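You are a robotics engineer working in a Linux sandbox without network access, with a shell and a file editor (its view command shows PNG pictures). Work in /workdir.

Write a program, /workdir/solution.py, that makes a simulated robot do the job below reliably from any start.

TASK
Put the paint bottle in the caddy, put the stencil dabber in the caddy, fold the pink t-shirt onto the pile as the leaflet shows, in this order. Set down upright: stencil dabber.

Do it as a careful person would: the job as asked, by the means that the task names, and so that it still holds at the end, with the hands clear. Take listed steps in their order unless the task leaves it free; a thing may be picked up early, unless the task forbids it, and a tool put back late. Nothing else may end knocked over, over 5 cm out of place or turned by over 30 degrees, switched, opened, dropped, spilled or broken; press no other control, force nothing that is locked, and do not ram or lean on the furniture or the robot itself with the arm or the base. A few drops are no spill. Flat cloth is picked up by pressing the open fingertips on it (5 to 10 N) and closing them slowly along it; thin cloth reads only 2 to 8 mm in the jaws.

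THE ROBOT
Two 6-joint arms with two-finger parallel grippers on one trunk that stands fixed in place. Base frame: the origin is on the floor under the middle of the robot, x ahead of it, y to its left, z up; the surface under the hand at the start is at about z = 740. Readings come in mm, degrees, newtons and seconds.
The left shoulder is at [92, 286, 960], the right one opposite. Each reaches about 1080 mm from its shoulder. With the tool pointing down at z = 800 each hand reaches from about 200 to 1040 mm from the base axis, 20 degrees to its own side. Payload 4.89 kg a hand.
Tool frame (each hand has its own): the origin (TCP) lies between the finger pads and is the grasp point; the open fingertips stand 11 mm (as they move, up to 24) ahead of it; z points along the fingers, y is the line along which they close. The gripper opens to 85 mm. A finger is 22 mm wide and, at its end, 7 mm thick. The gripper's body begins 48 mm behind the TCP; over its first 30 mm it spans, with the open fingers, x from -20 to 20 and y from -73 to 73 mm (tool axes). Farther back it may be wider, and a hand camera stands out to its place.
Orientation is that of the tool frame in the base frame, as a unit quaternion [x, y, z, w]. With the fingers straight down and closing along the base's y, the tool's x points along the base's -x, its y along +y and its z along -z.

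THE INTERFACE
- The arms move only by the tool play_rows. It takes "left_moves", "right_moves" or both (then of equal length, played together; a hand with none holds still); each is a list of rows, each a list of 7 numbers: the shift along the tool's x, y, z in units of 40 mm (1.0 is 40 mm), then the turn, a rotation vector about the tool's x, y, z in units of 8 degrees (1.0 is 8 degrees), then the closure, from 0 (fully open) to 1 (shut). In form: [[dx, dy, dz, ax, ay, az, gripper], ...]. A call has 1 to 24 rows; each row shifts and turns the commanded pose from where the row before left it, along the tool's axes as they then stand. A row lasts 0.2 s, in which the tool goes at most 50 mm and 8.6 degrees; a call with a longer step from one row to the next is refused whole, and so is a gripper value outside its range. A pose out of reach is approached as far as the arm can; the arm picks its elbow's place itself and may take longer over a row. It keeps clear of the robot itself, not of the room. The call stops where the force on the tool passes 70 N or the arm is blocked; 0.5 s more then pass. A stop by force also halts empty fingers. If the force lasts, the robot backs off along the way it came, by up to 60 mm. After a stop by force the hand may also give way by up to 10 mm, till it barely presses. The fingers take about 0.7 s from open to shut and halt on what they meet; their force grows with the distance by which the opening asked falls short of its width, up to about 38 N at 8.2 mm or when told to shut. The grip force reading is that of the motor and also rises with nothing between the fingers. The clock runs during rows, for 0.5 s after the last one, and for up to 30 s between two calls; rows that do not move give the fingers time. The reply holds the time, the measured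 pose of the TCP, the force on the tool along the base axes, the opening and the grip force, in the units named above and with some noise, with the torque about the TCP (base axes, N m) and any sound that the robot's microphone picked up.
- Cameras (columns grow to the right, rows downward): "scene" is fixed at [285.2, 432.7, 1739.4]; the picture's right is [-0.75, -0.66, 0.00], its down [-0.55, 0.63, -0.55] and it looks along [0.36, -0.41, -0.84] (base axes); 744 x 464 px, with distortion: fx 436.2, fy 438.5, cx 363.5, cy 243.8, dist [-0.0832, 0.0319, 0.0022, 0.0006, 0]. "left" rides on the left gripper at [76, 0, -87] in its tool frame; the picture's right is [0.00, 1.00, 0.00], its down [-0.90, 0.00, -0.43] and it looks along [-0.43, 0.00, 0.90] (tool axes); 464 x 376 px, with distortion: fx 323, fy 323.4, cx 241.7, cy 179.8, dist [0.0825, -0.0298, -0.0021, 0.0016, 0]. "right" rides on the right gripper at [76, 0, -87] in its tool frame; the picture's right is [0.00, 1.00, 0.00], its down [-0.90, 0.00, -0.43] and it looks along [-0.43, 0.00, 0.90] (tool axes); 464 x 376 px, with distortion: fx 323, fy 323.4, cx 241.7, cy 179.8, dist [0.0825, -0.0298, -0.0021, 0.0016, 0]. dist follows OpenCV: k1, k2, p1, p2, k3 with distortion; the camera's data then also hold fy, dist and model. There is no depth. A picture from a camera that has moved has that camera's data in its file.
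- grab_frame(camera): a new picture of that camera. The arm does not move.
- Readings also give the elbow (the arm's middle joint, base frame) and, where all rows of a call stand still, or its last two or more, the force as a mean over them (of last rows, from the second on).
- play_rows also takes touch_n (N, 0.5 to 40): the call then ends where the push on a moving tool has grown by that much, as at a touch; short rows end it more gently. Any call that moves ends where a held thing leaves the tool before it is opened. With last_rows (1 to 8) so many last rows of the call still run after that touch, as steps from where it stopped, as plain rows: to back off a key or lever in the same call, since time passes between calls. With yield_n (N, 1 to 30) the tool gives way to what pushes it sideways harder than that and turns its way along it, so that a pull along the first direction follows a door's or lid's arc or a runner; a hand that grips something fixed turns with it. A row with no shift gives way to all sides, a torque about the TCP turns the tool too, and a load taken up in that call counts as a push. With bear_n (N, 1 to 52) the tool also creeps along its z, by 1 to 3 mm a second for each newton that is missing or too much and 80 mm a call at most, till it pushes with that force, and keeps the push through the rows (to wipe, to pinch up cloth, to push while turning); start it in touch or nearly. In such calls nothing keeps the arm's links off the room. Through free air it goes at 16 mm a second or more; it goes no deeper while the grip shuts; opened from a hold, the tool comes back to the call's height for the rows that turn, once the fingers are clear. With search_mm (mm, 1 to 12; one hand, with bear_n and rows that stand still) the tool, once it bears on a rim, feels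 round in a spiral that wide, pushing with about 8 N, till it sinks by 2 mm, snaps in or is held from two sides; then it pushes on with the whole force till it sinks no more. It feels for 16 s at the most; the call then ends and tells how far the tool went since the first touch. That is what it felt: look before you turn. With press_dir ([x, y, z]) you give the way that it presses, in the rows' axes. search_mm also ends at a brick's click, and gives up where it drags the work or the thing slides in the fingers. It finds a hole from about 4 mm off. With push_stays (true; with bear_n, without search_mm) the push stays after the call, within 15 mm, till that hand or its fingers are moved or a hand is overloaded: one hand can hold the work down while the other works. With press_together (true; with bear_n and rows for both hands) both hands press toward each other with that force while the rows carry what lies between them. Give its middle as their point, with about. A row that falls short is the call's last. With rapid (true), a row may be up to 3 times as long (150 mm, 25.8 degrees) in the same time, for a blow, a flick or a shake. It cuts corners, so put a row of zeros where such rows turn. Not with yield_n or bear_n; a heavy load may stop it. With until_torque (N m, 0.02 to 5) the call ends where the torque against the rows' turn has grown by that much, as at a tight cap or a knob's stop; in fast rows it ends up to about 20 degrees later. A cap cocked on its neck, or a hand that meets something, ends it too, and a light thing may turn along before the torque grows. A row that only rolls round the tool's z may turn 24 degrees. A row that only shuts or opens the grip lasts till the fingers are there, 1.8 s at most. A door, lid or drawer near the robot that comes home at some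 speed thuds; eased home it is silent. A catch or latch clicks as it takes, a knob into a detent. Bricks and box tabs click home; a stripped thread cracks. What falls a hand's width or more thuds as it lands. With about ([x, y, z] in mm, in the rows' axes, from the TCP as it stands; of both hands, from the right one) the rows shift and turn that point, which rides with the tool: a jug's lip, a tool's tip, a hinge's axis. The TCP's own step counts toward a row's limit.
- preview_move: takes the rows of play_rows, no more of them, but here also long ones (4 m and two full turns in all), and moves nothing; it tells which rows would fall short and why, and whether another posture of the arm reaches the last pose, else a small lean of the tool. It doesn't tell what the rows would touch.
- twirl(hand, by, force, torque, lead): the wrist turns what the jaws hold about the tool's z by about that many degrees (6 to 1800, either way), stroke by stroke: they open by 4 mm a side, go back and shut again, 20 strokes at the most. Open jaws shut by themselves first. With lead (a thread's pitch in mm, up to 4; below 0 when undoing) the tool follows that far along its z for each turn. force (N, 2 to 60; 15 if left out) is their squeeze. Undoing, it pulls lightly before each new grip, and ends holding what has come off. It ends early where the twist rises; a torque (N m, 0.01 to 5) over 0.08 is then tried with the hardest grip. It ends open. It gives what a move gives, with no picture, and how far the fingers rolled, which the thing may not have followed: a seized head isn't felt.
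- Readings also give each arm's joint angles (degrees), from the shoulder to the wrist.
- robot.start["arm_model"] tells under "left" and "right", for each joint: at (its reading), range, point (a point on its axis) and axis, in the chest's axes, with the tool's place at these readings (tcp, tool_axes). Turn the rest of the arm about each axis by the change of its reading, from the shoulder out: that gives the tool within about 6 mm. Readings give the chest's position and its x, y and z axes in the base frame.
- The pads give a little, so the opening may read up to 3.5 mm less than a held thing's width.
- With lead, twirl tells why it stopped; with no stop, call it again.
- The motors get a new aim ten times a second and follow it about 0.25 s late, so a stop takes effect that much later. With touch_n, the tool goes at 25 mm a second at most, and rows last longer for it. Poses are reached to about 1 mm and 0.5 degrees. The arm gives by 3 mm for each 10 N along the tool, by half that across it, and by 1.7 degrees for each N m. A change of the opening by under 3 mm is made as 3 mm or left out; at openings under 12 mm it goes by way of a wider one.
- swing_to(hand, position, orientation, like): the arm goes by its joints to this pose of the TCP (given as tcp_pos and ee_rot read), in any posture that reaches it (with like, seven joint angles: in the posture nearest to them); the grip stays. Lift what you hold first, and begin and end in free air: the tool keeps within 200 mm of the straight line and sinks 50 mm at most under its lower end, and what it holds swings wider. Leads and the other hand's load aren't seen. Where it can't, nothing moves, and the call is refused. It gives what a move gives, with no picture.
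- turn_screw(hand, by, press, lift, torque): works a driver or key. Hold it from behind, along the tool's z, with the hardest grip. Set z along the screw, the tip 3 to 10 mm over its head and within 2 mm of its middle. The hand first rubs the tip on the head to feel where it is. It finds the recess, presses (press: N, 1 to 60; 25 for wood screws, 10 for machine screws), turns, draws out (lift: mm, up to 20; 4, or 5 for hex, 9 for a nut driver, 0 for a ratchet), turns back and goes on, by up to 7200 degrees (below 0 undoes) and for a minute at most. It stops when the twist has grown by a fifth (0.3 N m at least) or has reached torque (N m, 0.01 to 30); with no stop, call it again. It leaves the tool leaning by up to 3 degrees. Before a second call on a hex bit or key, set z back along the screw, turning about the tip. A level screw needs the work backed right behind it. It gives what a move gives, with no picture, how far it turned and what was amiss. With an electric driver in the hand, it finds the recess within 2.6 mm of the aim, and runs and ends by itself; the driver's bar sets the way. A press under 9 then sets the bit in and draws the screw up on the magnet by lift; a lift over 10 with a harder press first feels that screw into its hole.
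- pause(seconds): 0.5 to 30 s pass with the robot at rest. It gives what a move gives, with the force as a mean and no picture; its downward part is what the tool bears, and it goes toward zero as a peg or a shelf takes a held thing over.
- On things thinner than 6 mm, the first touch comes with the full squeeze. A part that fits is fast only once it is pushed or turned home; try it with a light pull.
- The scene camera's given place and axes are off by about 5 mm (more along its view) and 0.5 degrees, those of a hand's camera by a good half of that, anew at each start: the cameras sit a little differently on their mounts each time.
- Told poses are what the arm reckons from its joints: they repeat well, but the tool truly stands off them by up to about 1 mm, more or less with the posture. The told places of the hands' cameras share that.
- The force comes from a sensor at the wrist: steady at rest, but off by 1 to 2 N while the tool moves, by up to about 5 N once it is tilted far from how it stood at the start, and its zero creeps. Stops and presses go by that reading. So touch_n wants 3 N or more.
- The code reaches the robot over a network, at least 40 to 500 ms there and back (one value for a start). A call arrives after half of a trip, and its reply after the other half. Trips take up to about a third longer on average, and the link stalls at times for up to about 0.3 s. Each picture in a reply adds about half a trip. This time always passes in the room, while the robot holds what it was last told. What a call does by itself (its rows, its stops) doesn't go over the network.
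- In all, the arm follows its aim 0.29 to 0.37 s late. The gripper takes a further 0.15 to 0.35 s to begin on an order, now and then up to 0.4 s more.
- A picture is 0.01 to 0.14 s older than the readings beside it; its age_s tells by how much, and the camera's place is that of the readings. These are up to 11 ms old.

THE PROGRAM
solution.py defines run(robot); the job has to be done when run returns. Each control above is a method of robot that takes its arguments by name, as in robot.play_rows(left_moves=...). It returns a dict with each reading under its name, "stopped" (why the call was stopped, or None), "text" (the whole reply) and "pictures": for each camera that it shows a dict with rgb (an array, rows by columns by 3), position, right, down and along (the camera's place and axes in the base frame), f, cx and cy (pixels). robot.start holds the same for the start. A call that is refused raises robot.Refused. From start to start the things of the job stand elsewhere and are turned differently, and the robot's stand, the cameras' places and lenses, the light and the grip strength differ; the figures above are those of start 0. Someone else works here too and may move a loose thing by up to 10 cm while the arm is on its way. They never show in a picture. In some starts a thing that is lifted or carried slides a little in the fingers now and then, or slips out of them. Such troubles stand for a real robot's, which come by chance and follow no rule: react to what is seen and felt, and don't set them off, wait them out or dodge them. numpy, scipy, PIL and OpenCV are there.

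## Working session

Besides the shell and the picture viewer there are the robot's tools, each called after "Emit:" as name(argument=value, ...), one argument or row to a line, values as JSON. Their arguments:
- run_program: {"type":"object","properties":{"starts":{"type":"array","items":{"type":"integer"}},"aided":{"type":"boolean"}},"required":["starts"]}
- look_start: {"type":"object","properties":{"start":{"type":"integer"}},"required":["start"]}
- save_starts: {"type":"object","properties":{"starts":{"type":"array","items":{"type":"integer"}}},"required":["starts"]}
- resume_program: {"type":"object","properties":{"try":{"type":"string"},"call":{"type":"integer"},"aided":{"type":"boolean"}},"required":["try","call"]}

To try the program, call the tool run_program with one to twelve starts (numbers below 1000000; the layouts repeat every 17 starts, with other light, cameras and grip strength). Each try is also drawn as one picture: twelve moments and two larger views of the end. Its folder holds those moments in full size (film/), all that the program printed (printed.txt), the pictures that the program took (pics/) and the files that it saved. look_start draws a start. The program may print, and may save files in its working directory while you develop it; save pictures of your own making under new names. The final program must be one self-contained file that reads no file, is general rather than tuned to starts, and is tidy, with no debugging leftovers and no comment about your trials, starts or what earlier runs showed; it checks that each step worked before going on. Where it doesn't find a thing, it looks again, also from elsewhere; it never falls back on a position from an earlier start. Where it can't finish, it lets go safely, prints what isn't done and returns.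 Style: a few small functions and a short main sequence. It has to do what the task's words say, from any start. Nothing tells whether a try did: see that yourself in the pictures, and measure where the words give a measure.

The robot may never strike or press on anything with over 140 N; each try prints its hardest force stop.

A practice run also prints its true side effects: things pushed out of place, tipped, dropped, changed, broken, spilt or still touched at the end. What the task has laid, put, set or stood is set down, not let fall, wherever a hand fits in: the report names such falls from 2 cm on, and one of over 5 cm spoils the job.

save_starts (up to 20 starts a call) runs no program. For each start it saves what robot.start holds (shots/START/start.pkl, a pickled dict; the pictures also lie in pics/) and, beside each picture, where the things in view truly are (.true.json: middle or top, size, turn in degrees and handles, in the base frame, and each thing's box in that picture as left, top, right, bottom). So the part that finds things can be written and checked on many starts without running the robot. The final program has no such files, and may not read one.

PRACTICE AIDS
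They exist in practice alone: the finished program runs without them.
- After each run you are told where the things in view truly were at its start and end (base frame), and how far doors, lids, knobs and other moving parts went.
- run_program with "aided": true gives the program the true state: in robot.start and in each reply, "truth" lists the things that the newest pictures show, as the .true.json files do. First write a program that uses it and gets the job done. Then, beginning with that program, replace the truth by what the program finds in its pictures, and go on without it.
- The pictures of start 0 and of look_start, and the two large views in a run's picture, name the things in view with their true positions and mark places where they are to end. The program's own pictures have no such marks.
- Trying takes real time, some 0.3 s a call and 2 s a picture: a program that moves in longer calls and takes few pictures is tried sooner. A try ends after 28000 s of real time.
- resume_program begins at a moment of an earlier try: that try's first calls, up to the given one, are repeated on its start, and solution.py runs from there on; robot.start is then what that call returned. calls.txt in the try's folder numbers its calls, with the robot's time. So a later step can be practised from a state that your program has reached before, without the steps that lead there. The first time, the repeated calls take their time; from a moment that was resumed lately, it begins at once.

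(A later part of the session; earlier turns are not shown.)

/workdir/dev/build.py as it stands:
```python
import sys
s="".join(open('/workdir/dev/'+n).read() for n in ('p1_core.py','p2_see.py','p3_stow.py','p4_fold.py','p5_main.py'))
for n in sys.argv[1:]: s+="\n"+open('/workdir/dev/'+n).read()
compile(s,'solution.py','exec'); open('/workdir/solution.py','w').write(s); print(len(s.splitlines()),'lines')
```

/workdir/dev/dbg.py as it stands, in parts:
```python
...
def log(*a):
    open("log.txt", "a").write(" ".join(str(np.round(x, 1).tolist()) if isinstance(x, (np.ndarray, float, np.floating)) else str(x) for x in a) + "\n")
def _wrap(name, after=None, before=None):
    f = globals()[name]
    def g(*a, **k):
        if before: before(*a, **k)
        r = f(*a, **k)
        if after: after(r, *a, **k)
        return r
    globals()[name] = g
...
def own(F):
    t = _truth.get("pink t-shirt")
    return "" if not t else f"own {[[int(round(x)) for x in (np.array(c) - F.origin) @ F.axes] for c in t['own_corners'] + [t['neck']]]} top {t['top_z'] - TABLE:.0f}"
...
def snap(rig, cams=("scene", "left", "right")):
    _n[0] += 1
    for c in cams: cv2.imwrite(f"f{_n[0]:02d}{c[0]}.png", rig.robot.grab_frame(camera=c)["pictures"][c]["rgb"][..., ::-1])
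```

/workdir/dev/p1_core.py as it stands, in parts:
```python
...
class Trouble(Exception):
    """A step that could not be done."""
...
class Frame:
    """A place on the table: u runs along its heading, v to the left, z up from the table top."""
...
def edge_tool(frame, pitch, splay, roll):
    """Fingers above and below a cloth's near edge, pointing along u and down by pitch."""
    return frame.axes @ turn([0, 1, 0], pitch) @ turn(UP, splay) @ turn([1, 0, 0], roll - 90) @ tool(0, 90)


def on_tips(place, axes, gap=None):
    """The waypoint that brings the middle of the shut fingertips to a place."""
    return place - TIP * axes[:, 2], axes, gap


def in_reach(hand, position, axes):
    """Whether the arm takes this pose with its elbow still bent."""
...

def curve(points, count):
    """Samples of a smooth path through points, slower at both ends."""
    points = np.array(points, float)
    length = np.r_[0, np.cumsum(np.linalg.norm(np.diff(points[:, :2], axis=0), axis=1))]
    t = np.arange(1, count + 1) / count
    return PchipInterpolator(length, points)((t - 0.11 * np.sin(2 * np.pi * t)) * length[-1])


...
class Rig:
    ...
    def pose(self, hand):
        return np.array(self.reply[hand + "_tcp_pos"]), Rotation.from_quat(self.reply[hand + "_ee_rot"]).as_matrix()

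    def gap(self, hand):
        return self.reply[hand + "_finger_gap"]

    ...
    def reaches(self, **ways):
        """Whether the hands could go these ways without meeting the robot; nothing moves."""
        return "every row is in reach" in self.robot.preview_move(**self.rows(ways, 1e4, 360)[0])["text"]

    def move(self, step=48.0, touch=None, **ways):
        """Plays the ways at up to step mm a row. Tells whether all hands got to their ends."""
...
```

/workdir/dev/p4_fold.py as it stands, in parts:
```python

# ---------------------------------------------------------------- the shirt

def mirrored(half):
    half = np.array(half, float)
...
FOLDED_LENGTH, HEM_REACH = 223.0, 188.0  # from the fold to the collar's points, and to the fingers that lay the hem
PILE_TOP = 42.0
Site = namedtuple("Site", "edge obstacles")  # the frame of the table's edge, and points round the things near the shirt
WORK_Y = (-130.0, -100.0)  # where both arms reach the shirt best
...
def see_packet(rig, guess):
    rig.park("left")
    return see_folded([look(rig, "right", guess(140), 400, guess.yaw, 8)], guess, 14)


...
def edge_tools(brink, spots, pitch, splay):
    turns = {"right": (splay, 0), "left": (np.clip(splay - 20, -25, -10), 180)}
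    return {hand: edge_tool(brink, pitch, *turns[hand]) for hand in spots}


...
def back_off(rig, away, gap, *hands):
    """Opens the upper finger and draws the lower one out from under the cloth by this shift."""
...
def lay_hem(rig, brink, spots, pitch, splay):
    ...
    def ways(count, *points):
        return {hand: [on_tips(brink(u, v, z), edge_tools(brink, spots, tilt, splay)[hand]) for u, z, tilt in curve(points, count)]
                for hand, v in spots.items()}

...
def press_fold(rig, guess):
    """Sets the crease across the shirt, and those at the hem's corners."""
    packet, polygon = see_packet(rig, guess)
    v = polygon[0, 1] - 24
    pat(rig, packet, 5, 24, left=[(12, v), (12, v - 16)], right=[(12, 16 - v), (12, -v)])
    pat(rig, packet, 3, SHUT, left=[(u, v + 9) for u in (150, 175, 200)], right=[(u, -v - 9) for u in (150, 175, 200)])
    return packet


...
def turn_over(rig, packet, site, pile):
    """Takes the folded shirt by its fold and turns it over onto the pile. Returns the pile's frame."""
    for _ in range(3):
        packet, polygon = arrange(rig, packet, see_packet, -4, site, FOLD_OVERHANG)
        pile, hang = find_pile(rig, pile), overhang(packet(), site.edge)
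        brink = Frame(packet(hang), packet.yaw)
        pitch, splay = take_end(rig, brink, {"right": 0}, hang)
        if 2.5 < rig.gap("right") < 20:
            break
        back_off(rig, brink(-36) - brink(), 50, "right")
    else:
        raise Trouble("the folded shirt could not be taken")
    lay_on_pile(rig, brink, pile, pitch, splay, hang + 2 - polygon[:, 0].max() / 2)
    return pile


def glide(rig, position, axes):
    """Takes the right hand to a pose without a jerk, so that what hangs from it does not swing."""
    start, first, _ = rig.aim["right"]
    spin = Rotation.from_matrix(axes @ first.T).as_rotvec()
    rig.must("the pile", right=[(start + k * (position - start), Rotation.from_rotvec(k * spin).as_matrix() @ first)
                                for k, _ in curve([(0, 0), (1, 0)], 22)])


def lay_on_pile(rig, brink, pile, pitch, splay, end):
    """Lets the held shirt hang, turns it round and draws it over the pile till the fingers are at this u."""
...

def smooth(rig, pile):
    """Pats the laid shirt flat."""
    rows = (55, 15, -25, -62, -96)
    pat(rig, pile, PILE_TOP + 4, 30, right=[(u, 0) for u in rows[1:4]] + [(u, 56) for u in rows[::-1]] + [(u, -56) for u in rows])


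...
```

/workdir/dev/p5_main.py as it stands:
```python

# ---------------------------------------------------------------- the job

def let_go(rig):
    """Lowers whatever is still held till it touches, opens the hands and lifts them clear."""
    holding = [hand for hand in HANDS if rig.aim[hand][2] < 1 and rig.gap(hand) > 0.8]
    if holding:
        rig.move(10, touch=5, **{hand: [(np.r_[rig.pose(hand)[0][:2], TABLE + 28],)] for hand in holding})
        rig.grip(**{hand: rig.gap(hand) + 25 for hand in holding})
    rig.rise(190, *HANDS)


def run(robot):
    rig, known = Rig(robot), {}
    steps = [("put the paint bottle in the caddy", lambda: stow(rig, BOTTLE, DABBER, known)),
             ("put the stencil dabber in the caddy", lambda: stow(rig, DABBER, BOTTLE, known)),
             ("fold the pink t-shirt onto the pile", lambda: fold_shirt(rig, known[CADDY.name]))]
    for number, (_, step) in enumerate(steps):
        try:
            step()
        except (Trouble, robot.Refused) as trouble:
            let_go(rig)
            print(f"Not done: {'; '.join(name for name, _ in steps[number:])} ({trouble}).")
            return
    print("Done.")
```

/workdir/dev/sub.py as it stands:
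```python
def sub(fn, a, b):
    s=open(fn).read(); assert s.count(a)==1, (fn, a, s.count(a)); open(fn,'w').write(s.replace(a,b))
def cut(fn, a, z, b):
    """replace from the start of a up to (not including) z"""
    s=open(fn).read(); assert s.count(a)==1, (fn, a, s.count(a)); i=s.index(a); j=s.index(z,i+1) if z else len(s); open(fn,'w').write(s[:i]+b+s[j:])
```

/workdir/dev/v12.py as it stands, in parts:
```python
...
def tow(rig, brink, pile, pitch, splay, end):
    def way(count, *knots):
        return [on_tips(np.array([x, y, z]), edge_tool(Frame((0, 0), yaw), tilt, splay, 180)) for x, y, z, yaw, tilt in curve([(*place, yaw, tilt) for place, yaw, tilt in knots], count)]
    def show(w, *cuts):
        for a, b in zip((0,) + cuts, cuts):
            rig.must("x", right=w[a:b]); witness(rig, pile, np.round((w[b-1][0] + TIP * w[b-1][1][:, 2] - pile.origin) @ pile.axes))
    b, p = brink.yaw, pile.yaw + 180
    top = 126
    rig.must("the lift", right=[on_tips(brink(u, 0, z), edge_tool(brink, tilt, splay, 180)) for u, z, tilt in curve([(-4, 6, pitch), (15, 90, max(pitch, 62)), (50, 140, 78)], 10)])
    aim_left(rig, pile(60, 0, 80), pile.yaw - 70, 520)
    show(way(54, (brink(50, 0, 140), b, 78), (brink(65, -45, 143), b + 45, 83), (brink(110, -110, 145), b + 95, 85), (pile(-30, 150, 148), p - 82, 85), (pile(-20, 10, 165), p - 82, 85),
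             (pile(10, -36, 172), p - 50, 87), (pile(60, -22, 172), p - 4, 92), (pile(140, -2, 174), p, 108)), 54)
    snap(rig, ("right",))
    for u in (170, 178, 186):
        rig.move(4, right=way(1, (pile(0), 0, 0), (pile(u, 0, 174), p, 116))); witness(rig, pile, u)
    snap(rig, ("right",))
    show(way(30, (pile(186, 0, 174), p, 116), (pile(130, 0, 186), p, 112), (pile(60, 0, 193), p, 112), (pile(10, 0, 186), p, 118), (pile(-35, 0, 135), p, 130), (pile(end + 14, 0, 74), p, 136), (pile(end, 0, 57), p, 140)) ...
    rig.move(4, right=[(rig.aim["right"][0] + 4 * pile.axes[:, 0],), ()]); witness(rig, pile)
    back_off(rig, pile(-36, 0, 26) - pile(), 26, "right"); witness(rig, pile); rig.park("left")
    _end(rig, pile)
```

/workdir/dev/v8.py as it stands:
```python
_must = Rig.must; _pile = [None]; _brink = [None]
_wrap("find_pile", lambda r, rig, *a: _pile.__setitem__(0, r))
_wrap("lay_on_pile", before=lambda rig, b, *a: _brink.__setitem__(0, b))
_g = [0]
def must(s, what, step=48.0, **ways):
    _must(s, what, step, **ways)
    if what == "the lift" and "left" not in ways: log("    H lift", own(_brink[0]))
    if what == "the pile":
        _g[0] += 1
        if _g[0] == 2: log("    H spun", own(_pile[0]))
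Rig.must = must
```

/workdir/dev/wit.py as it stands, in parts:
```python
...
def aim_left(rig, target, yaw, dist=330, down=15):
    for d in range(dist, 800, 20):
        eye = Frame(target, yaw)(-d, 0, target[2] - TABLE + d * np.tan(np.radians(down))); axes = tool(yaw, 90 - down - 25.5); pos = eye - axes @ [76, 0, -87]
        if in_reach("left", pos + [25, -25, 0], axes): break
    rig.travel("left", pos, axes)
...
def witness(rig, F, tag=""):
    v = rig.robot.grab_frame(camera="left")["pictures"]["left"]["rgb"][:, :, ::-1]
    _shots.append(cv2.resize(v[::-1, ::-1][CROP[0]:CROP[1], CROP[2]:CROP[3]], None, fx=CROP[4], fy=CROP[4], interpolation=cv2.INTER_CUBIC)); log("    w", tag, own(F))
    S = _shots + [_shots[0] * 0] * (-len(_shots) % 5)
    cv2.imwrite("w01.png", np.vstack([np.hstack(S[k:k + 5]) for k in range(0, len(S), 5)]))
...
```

View /tmp/m.png

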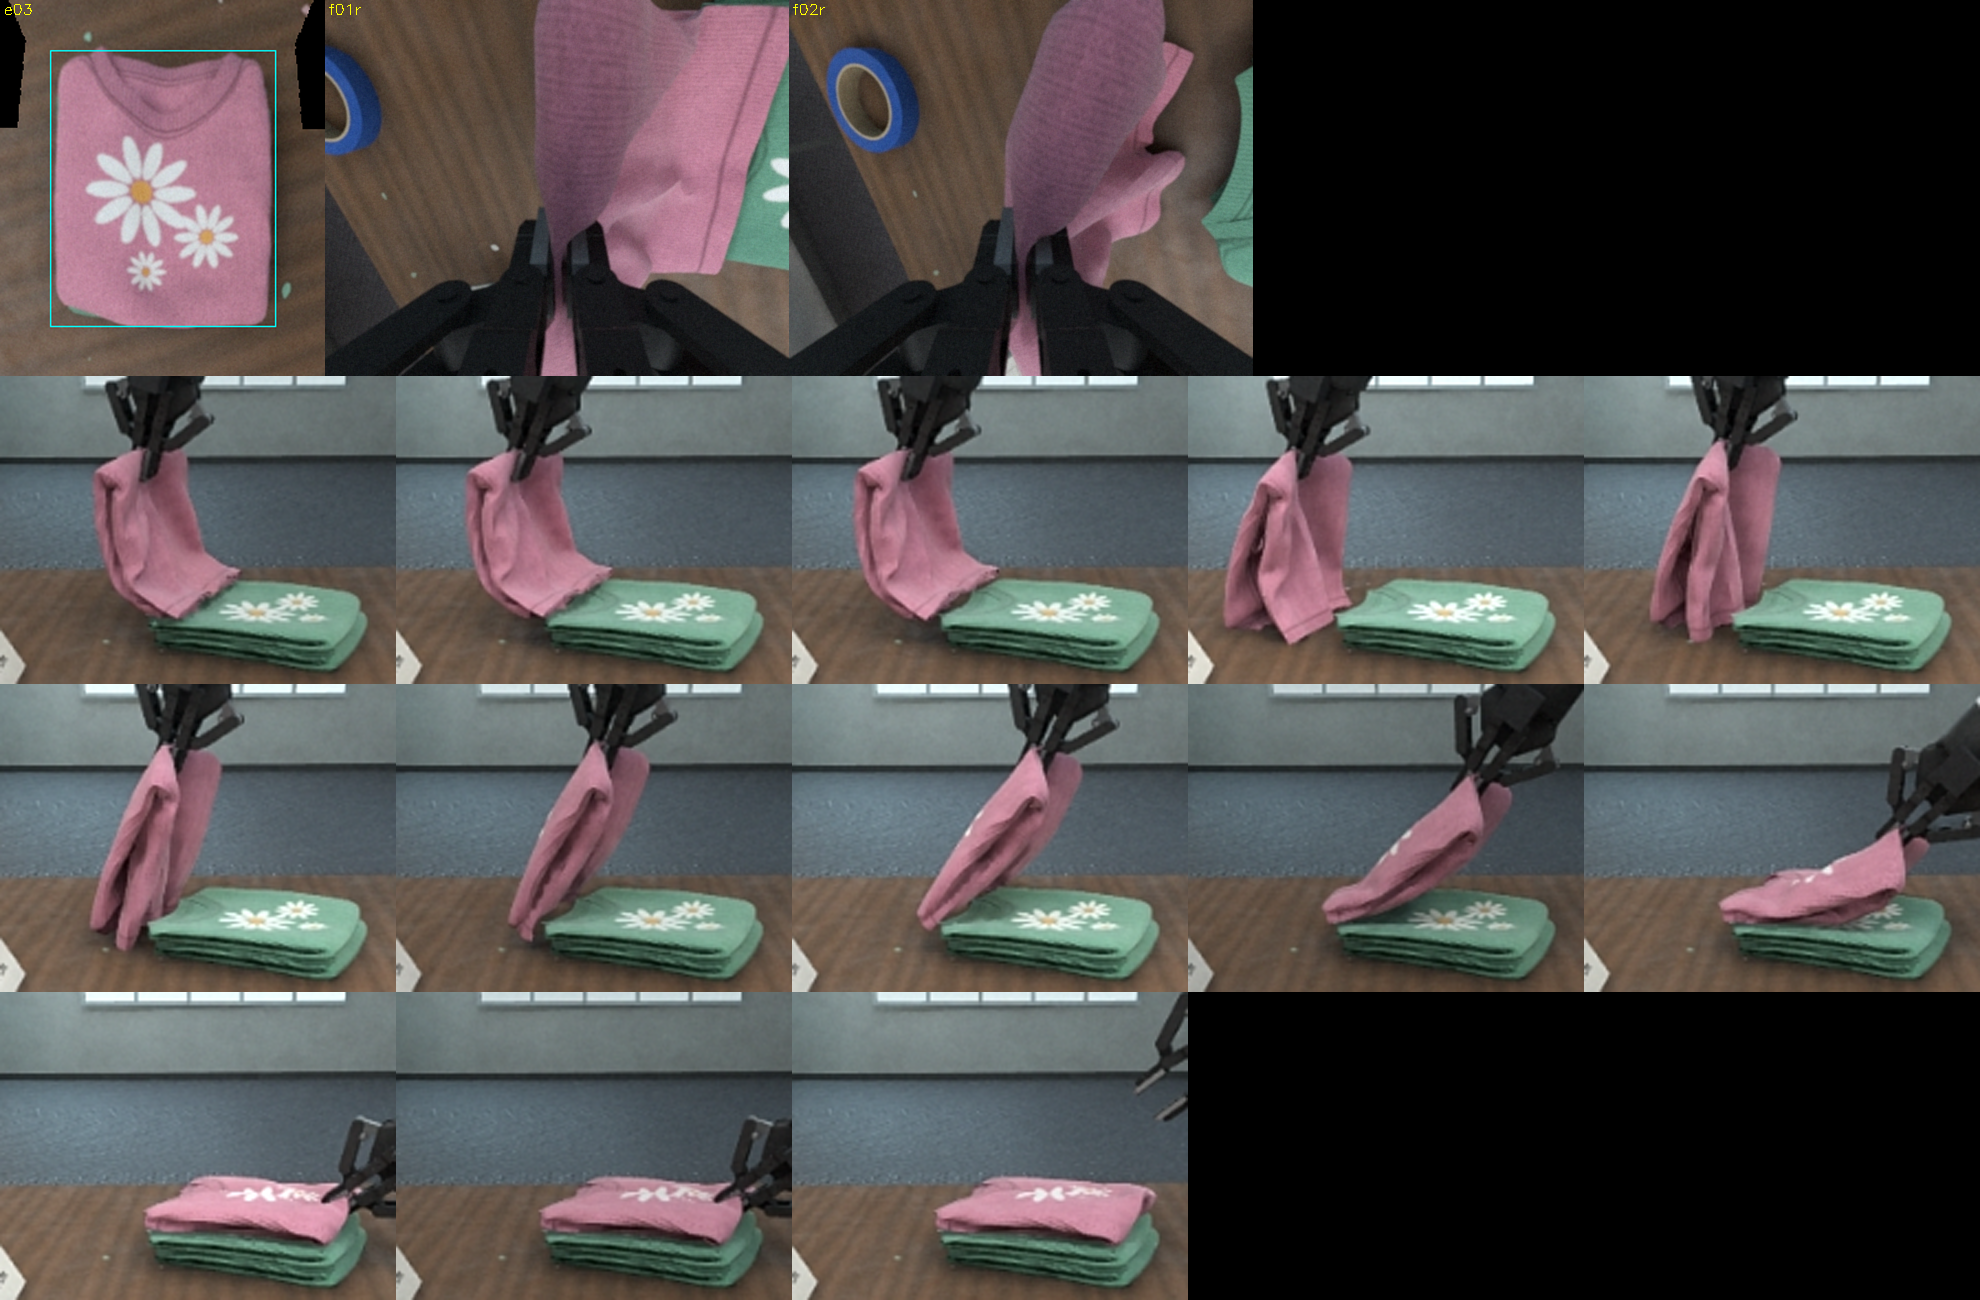

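```bash
cd /workdir/dev
python3 - <<'E'
from sub import *
sub('v12.py',"for u in (170, 178, 186):","for u in (172,):")
sub('v12.py',"(pile(186, 0, 174), p, 116)","(pile(172, 0, 174), p, 116)")
sub('v12.py',"    snap(rig, (\"right\",))\n    for","    for")
E
cat > R <<'E'
#!/bin/bash
# R : log + pictures of the newest run
cd /workdir; d=$(ls -d runs/* | tail -1); echo $d; sed -e 's/, /,/g' -e 's/ | l .*| r/ r/' $d/log.txt | cut -c1-200
python3 - <<P
import cv2,numpy as np,glob
A=[cv2.imread(f) for f in sorted(glob.glob('$d/[efp][0-9]*.png'))]; A=[cv2.resize(a,None,fx=380/a.shape[0],fy=380/a.shape[0],interpolation=cv2.INTER_CUBIC)[:380] for a in A]
rows=[np.hstack(A)]+[cv2.resize(cv2.imread(f),None,fx=${1:-0.7},fy=${1:-0.7},interpolation=cv2.INTER_AREA) for f in glob.glob('$d/w01.png')]; W=max(r.shape[1] for r in rows)
cv2.imwrite('/tmp/m.png',np.vstack([np.pad(r,((0,0),(0,W-r.shape[1]),(0,0))) for r in rows]))
P
E
python3 build.py dbg.py wit.py v12.py
```

```text
1157 lines
```

Emit:
resume_program(
  try="044_start3",
  call=221,
  aided=true,
)

```text
start 3: the program ran to its end; ended at 403 s after 38 calls; force stops 0; side effects: none; picture: runs/053_start3/film.png
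truly, at the start (base frame, mm): paint bottle middle [621.0, 167.0, 782.0], turned -135.0 degrees; caddy top [819.0, 219.0, 744.0], turned -90.0 degrees; stencil dabber middle [619.0, 52.0, 768.0], turned 122.0 degrees; pink t-shirt middle [806.0, -191.0, 742.0], its own corners (two of the hem, then the upper outer ends) [[578.0, -362.0, 742.0], [571.0, -29.0, 742.0], [916.0, 64.0, 743.0], [926.0, -441.0, 743.0]], the middle of its top edge [1009.0, -187.0, 742.0], 100% lying open; caddy middle [819.0, 219.0, 757.0], turned -90.0 degrees
truly, at the end (base frame, mm): pink t-shirt middle [807.0, -624.0, 799.0], its own corners (two of the hem, then the upper outer ends) [[912.0, -628.0, 788.0], [891.0, -677.0, 784.0], [836.0, -578.0, 795.0], [810.0, -689.0, 808.0]], the middle of its top edge [904.0, -663.0, 787.0], 24% lying open; folded green t-shirt middle [823.0, -629.0, 771.0], turned -111.0 degrees; folded green t-shirt middle [817.0, -633.0, 750.0], turned -114.0 degrees
```

```bash
/workdir/dev/R
```

```text
runs/053_start3
[take_end (42,3) hang 31] c7 t=355 real=23 r [532,-134,767] F=0.7 gap=4.9
    w [140.0,-2.0,174.0] own [[55,30,46],[50,-20,44],[129,62,90],[130,-59,89],[60,2,43]] top 207
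    w 172 own [[93,33,46],[85,-18,44],[166,60,91],[163,-59,90],[97,3,43]] top 207
    w [133.0,0.0,186.0] own [[92,33,46],[85,-18,43],[146,60,100],[146,-58,98],[97,3,43]] top 218
    w [101.0,0.0,190.0] own [[92,33,45],[84,-17,43],[127,61,107],[127,-57,105],[97,3,43]] top 224
    w [62.0,0.0,193.0] own [[92,33,44],[83,-18,43],[87,62,111],[95,-56,108],[96,3,43]] top 227
    w [20.0,-0.0,188.0] own [[91,34,45],[82,-18,43],[31,55,100],[56,-55,105],[96,3,44]] top 222
    w [-18.0,0.0,161.0] own [[89,34,48],[82,-18,43],[8,52,74],[39,-56,89],[95,3,45]] top 191
    w [-46.0,0.0,112.0] own [[89,33,47],[82,-18,43],[0,49,54],[28,-58,70],[93,1,46]] top 140
    w [-77.0,-0.0,57.0] own [[86,32,48],[84,-21,45],[-2,53,55],[11,-59,68],[89,-3,47]] top 84
    w  own [[87,33,48],[84,-21,45],[-2,53,55],[12,-60,69],[90,-2,47]] top 84
[back_off] c32 t=392 real=246 r [734,-594,812] F=-1.3 gap=4.3
  tilt 40.3
    w  own [[87,33,48],[84,-21,44],[-2,53,55],[13,-60,68],[92,-3,47]] top 86
[end] c38 t=403 real=265 r [813,-624,1018] F=-0.1 gap=85.3
  RESULT centre [-6.8,0.1] yaw -0.8 size 210.4 181.3 range [[-112.1,98.1],[-90.2,89.6]] own [[87,33,48],[84,-21,44],[-2,53,55],[13,-60,68],[92,-3,47]] top 86
```

View /tmp/m.png

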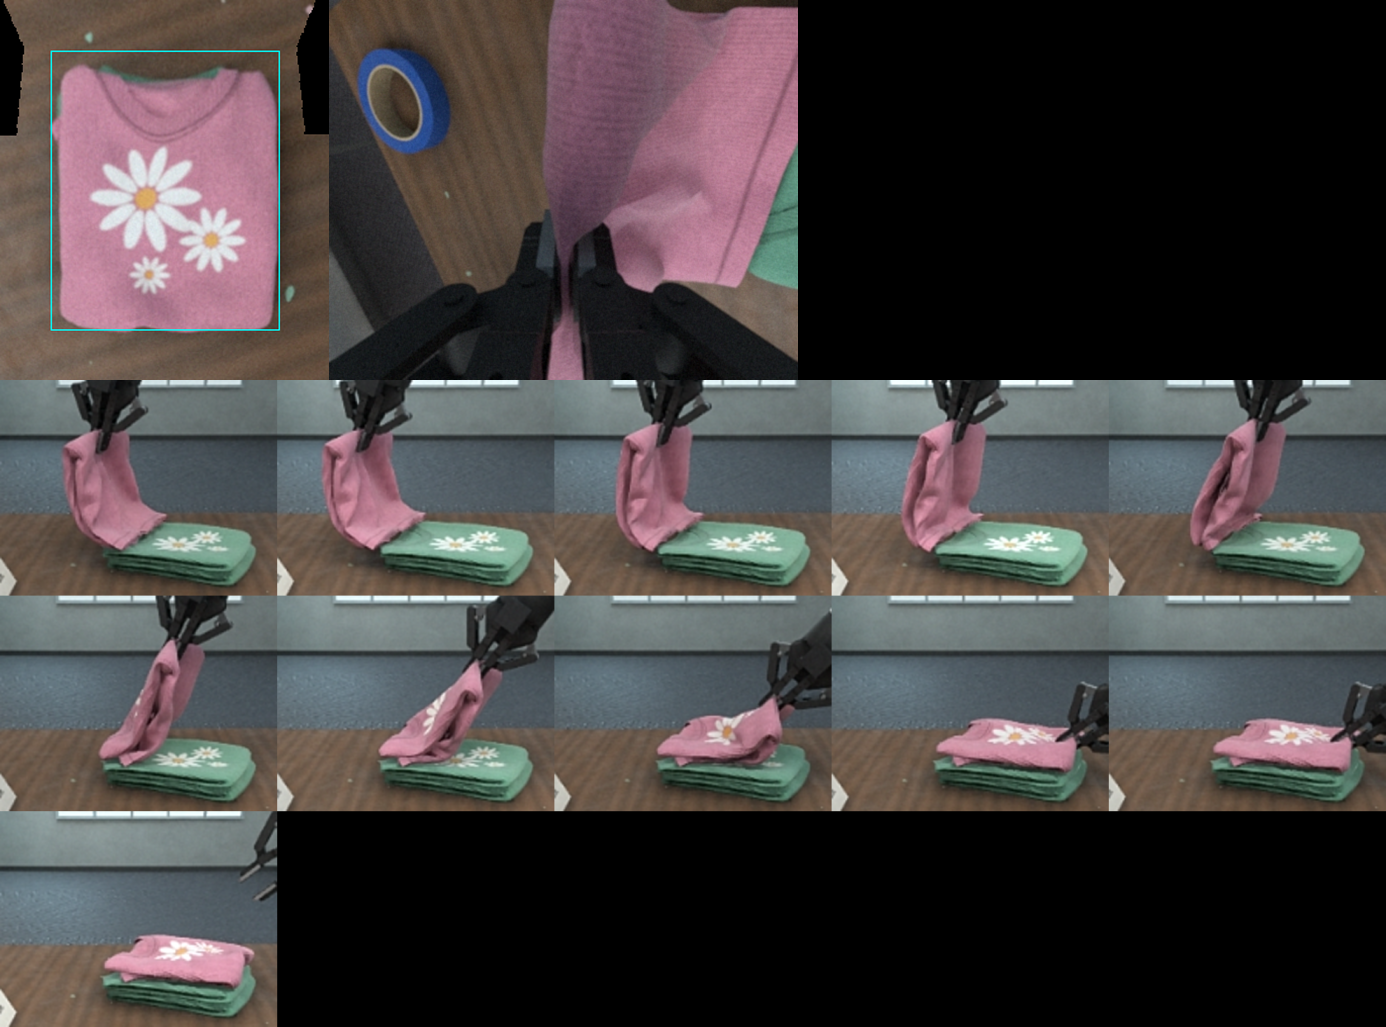

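```bash
cd /workdir/dev
python3 - <<'E'
from sub import *
cut('v12.py',"    aim_left(","    rig.move(4, right","""    aim_left(rig, pile(60, 0, 80), pile.yaw - 70, 520)
    show(way(54, (brink(50, 0, 140), b, 78), (brink(65, -45, 143), b + 45, 83), (brink(110, -110, 145), b + 95, 85), (pile(-30, 150, 148), p - 82, 85), (pile(-20, 10, 165), p - 82, 85),
             (pile(10, -36, 170), p - 50, 87), (pile(70, -24, 165), p - 4, 94), (pile(170, -2, 150), p, 118)), 54)
    for u in (195, 205, 215, 225):
        rig.move(5, right=way(1, (pile(0), 0, 0), (pile(u, 0, 148), p, 126))); witness(rig, pile, u)
    show(way(34, (pile(225, 0, 148), p, 126), (pile(170, 0, 150), p, 116), (pile(115, 0, 152), p, 108), (pile(60, 0, 162), p, 110), (pile(10, 0, 165), p, 118), (pile(-35, 0, 125), p, 130), (pile(end + 14, 0, 74), p, 136), (pile(end, 0, 57), p, 140)), 9, 13, 16, 19, 22, 25, 34)
""")
E
python3 build.py dbg.py wit.py v12.py
```

```text
1159 lines
```

Emit:
resume_program(
  try="044_start3",
  call=221,
  aided=true,
)

```text
start 3: the program ran to its end; ended at 440 s after 63 calls; force stops 0; side effects: none; picture: runs/054_start3/film.png
truly, at the start (base frame, mm): paint bottle middle [621.0, 167.0, 782.0], turned -135.0 degrees; caddy top [819.0, 219.0, 744.0], turned -90.0 degrees; stencil dabber middle [619.0, 52.0, 768.0], turned 122.0 degrees; pink t-shirt middle [806.0, -191.0, 742.0], its own corners (two of the hem, then the upper outer ends) [[578.0, -362.0, 742.0], [571.0, -29.0, 742.0], [916.0, 64.0, 743.0], [926.0, -441.0, 743.0]], the middle of its top edge [1009.0, -187.0, 742.0], 100% lying open; caddy middle [819.0, 219.0, 757.0], turned -90.0 degrees
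truly, at the end (base frame, mm): pink t-shirt middle [814.0, -623.0, 799.0], its own corners (two of the hem, then the upper outer ends) [[934.0, -634.0, 788.0], [908.0, -682.0, 795.0], [848.0, -568.0, 798.0], [808.0, -692.0, 802.0]], the middle of its top edge [915.0, -670.0, 794.0], 24% lying open; folded green t-shirt middle [823.0, -629.0, 771.0], turned -111.0 degrees; folded green t-shirt middle [817.0, -633.0, 750.0], turned -114.0 degrees
```

```bash
/workdir/dev/R
```

```text
runs/054_start3
[take_end (42,3) hang 31] c7 t=355 real=21 r [532,-134,767] F=0.4 gap=4.9
    w [170.0,-2.0,150.0] own [[57,24,46],[53,-27,44],[142,59,74],[146,-62,71],[62,-3,43]] top 179
    w 195 own [[125,29,2],[118,-13,37],[195,60,64],[195,-60,64],[136,-2,2]] top 177
    w 205 own [[145,29,2],[140,-16,1],[212,61,63],[216,-58,61],[159,-1,2]] top 178
    w 215 own [[154,29,2],[150,-16,1],[220,61,63],[225,-57,62],[168,-2,2]] top 178
    w 225 own [[163,28,2],[159,-17,1],[231,59,62],[235,-58,61],[178,-2,2]] top 177
    w [178.0,-0.0,150.0] own [[163,28,2],[159,-17,2],[205,59,66],[210,-56,65],[178,-2,2]] top 182
    w [132.0,0.0,151.0] own [[163,27,2],[153,-16,2],[157,60,69],[168,-58,68],[176,-3,2]] top 185
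    w [89.0,0.0,156.0] own [[132,26,2],[128,-16,1],[113,62,72],[122,-56,71],[169,-4,2]] top 189
    w [44.0,0.0,163.0] own [[134,31,10],[133,-27,12],[86,60,87],[89,-58,85],[135,-8,9]] top 197
    w [3.0,-0.0,164.0] own [[126,33,43],[117,-28,48],[52,62,93],[40,-56,80],[128,-9,40]] top 195
    w [-30.0,-0.0,131.0] own [[112,33,48],[106,-28,50],[28,62,68],[23,-59,60],[118,-8,44]] top 161
    w [-77.0,-0.0,57.0] own [[100,33,49],[99,-27,50],[8,62,55],[13,-63,56],[106,-6,45]] top 82
    w 225 own [[182,21,2],[201,3,2],[234,68,93],[241,-57,87],[230,-3,2]] top 208
    w [133.0,0.0,186.0] own [[172,30,2],[171,-16,6],[154,68,105],[145,-57,94],[173,-3,11]] top 218
    w [101.0,0.0,190.0] own [[150,37,7],[155,-12,14],[121,69,113],[117,-55,99],[158,0,20]] top 224
    w [62.0,0.0,193.0] own [[137,37,19],[147,-14,31],[85,67,116],[88,-57,105],[147,0,34]] top 226
    w [20.0,-0.0,188.0] own [[129,36,38],[121,-19,53],[51,65,113],[45,-55,100],[125,-5,50]] top 221
    w [-18.0,0.0,161.0] own [[120,36,47],[108,-20,55],[26,66,91],[21,-55,77],[113,-7,54]] top 189
    w [-46.0,0.0,112.0] own [[116,33,49],[106,-21,55],[13,68,62],[13,-59,62],[110,-7,55]] top 139
    w [-77.0,-0.0,57.0] own [[109,34,49],[102,-19,55],[5,66,58],[11,-64,62],[104,-5,53]] top 81
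    w  own [[109,35,48],[102,-19,55],[6,66,58],[12,-64,62],[104,-6,54]] top 81
[back_off] c57 t=428 real=499 r [735,-595,812] F=-0.7 gap=4.1
  tilt 39.5
    w  own [[109,35,48],[102,-19,55],[6,66,58],[12,-64,62],[104,-6,54]] top 82
[end] c63 t=440 real=522 r [813,-626,1017] F=0.1 gap=85.3
  RESULT centre [1.9,2.0] yaw 1.6 size 222.3 172.7 range [[-108.8,112.7],[-84.7,87.3]] own [[109,35,48],[102,-19,55],[6,66,58],[12,-64,62],[104,-6,54]] top 82
```

View /tmp/m.png

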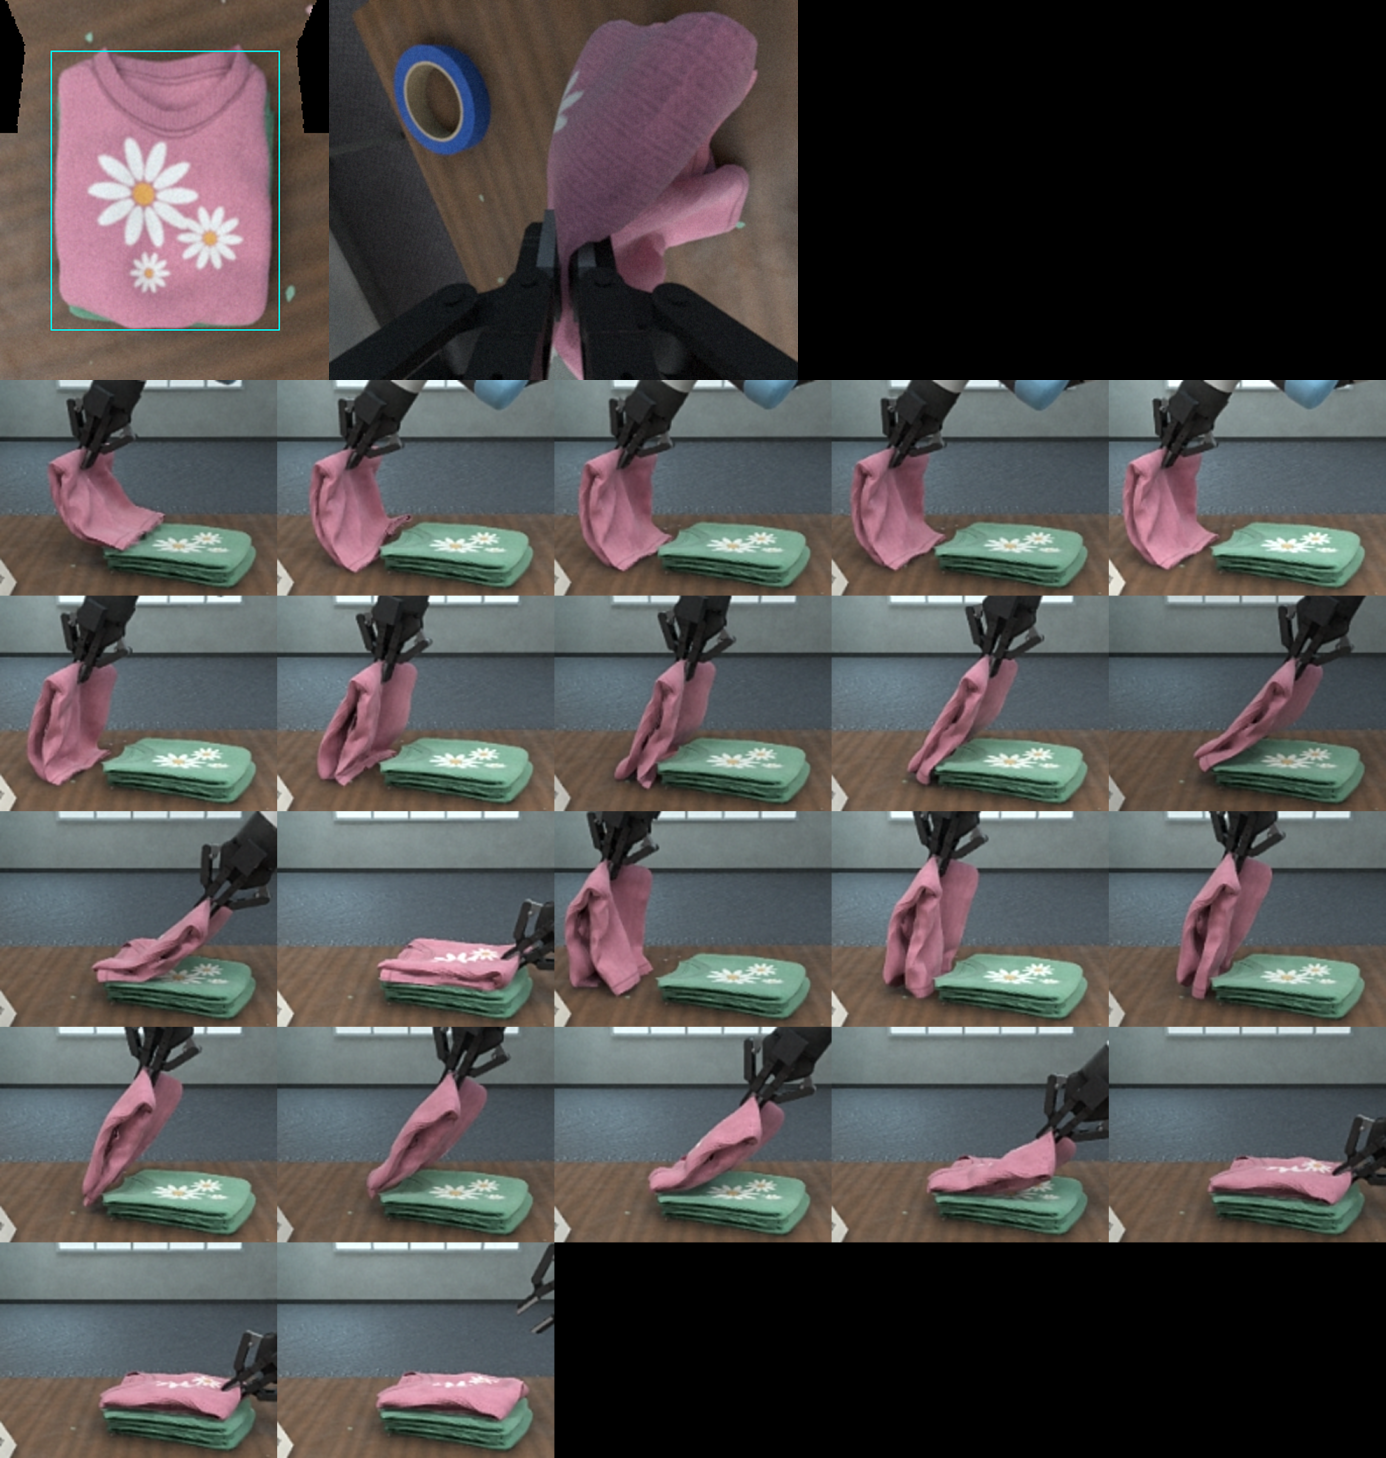

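```bash
cd /workdir/dev
cp p4_fold.py p4_hang.bak; cp p1_core.py p1_hang.bak
python3 - <<'E'
from sub import *
cut('p1_core.py','def curve(points, count):','\n\n# ------','''def curve(count, *knots):
    """Samples of a smooth path through knots (place, angle, ...), slower at both ends."""
    columns = [np.array(column, float) for column in zip(*knots)]
    length = np.r_[0, np.cumsum(np.linalg.norm(np.diff(columns[0], axis=0), axis=1))]
    t = np.arange(1, count + 1) / count
    return zip(*(PchipInterpolator(length, column)((t - 0.11 * np.sin(2 * np.pi * t)) * length[-1]) for column in columns))
''')
f='p4_fold.py'
sub(f,'''    turns = {"right": (splay, 0), "left": (np.clip(splay - 20, -25, -10), 180)}
''','''    """Two hands keep their cameras outward; the right one alone is turned over, which leaves its wrist room for towing."""
    turns = {"right": (splay, 0 if "left" in spots else 180), "left": (np.clip(splay - 20, -25, -10), 180)}
''')
sub(f,'''        return {hand: [on_tips(brink(u, v, z), edge_tools(brink, spots, tilt, splay)[hand]) for u, z, tilt in curve(points, count)]
''','''        path = list(curve(count, *[((u, z), tilt) for u, z, tilt in points]))
        return {hand: [on_tips(brink(u, v, z), edge_tools(brink, spots, tilt, splay)[hand]) for (u, z), tilt in path]
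''')
sub(f,'''    lay_on_pile(rig, brink, pile, pitch, splay, hang + 2 - polygon[:, 0].max() / 2)
''','''    tow(rig, brink, pile, pitch, splay)
    roll_back(rig, pile, splay, hang + 2 - polygon[:, 0].max() / 2)
''')
cut(f,'def glide(','def smooth(','''def towing(splay, count, *knots):
    """The right hand's way through knots (place, heading, pitch), pitched further where the arm is too short."""
    way = []
    for place, yaw, pitch in curve(count, *knots):
        poses = [on_tips(place, edge_tool(Frame(place, yaw), pitch + more, splay, 180)) for more in range(25)]
        way.append(next((pose for pose in poses if in_reach("right", *pose[:2])), poses[-1]))
    return way


def tow(rig, brink, pile, pitch, splay):
    """Tows the shirt by its fold across the pile till its open end drops behind it. Hanging free, it would pleat."""
    ahead, back = brink.yaw, pile.yaw + 180
    lifted = brink(50, 0, 140), ahead, 78
    rig.must("the lift", right=towing(splay, 10, (brink(-4, 0, 6), ahead, pitch), (brink(15, 0, 90), ahead, max(pitch, 62)), lifted))
    rig.must("the pile", right=towing(
        splay, 64, lifted, (brink(65, -45, 143), ahead + 45, 83), (brink(110, -110, 145), ahead + 95, 85),
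        (pile(-30, 150, 148), back - 82, 85), (pile(-20, 10, 165), back - 82, 85), (pile(10, -36, 170), back - 50, 87),
        (pile(70, -24, 165), back - 4, 94), (pile(170, -2, 150), back, 118), (pile(*BEHIND_PILE), back, 126)))
    if rig.gap("right") < 2.5:
        raise Trouble("the folded shirt slipped from the fingers")


def roll_back(rig, pile, splay, end):
    """Draws the shirt back over the pile's far edge, which turns it face up, and lets go with the fingers at this u."""
    away = pile(-36, 0, 26) - pile()
    for last in range(140, 100, -5):
        path = [(BEHIND_PILE[::2], 126), ((170, 150), 116), ((115, 152), 108), ((60, 162), 110), ((10, 165), 118),
                ((-35, 125), min(130, last)), ((end + 14, 74), last - 4), ((end, 57), last)]
        laying = towing(splay, 34, *[(pile(u, 0, z), pile.yaw + 180, pitch) for (u, z), pitch in path])
        if rig.reaches(right=laying[3::2] + [(laying[-1][0] + away,)]):
            break
    rig.must("the pile", right=laying)
    rig.move(4, right=[(laying[-1][0] + 8 * pile.axes[:, 0],), ()])  # straightens the fold, whose corners trail
    back_off(rig, away, 26, "right")


''')
sub(f,'PILE_TOP = 42.0\n','PILE_TOP, BEHIND_PILE = 42.0, (218, 0, 148)\n')
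sub(f,'''    packet, polygon = see_packet(rig, guess)
    v = polygon[0, 1] - 24
''','''    packet, polygon = see_packet(rig, guess)
    if polygon[:, 0].max() > FOLDED_LENGTH + 50:
        raise Trouble("the hem did not stay on the collar")
    v = polygon[0, 1] - 24
''')
open('v8.py','w').write('''_pile = [None]
_wrap("find_pile", lambda r, rig, *a: _pile.__setitem__(0, r))
_wrap("tow", lambda r, rig, *a: log("    H towed", own(_pile[0])))
''')
E
python3 build.py dbg.py v8.py; python3 -m pyflakes ../solution.py 2>/dev/null | head
```

```text
1124 lines
```

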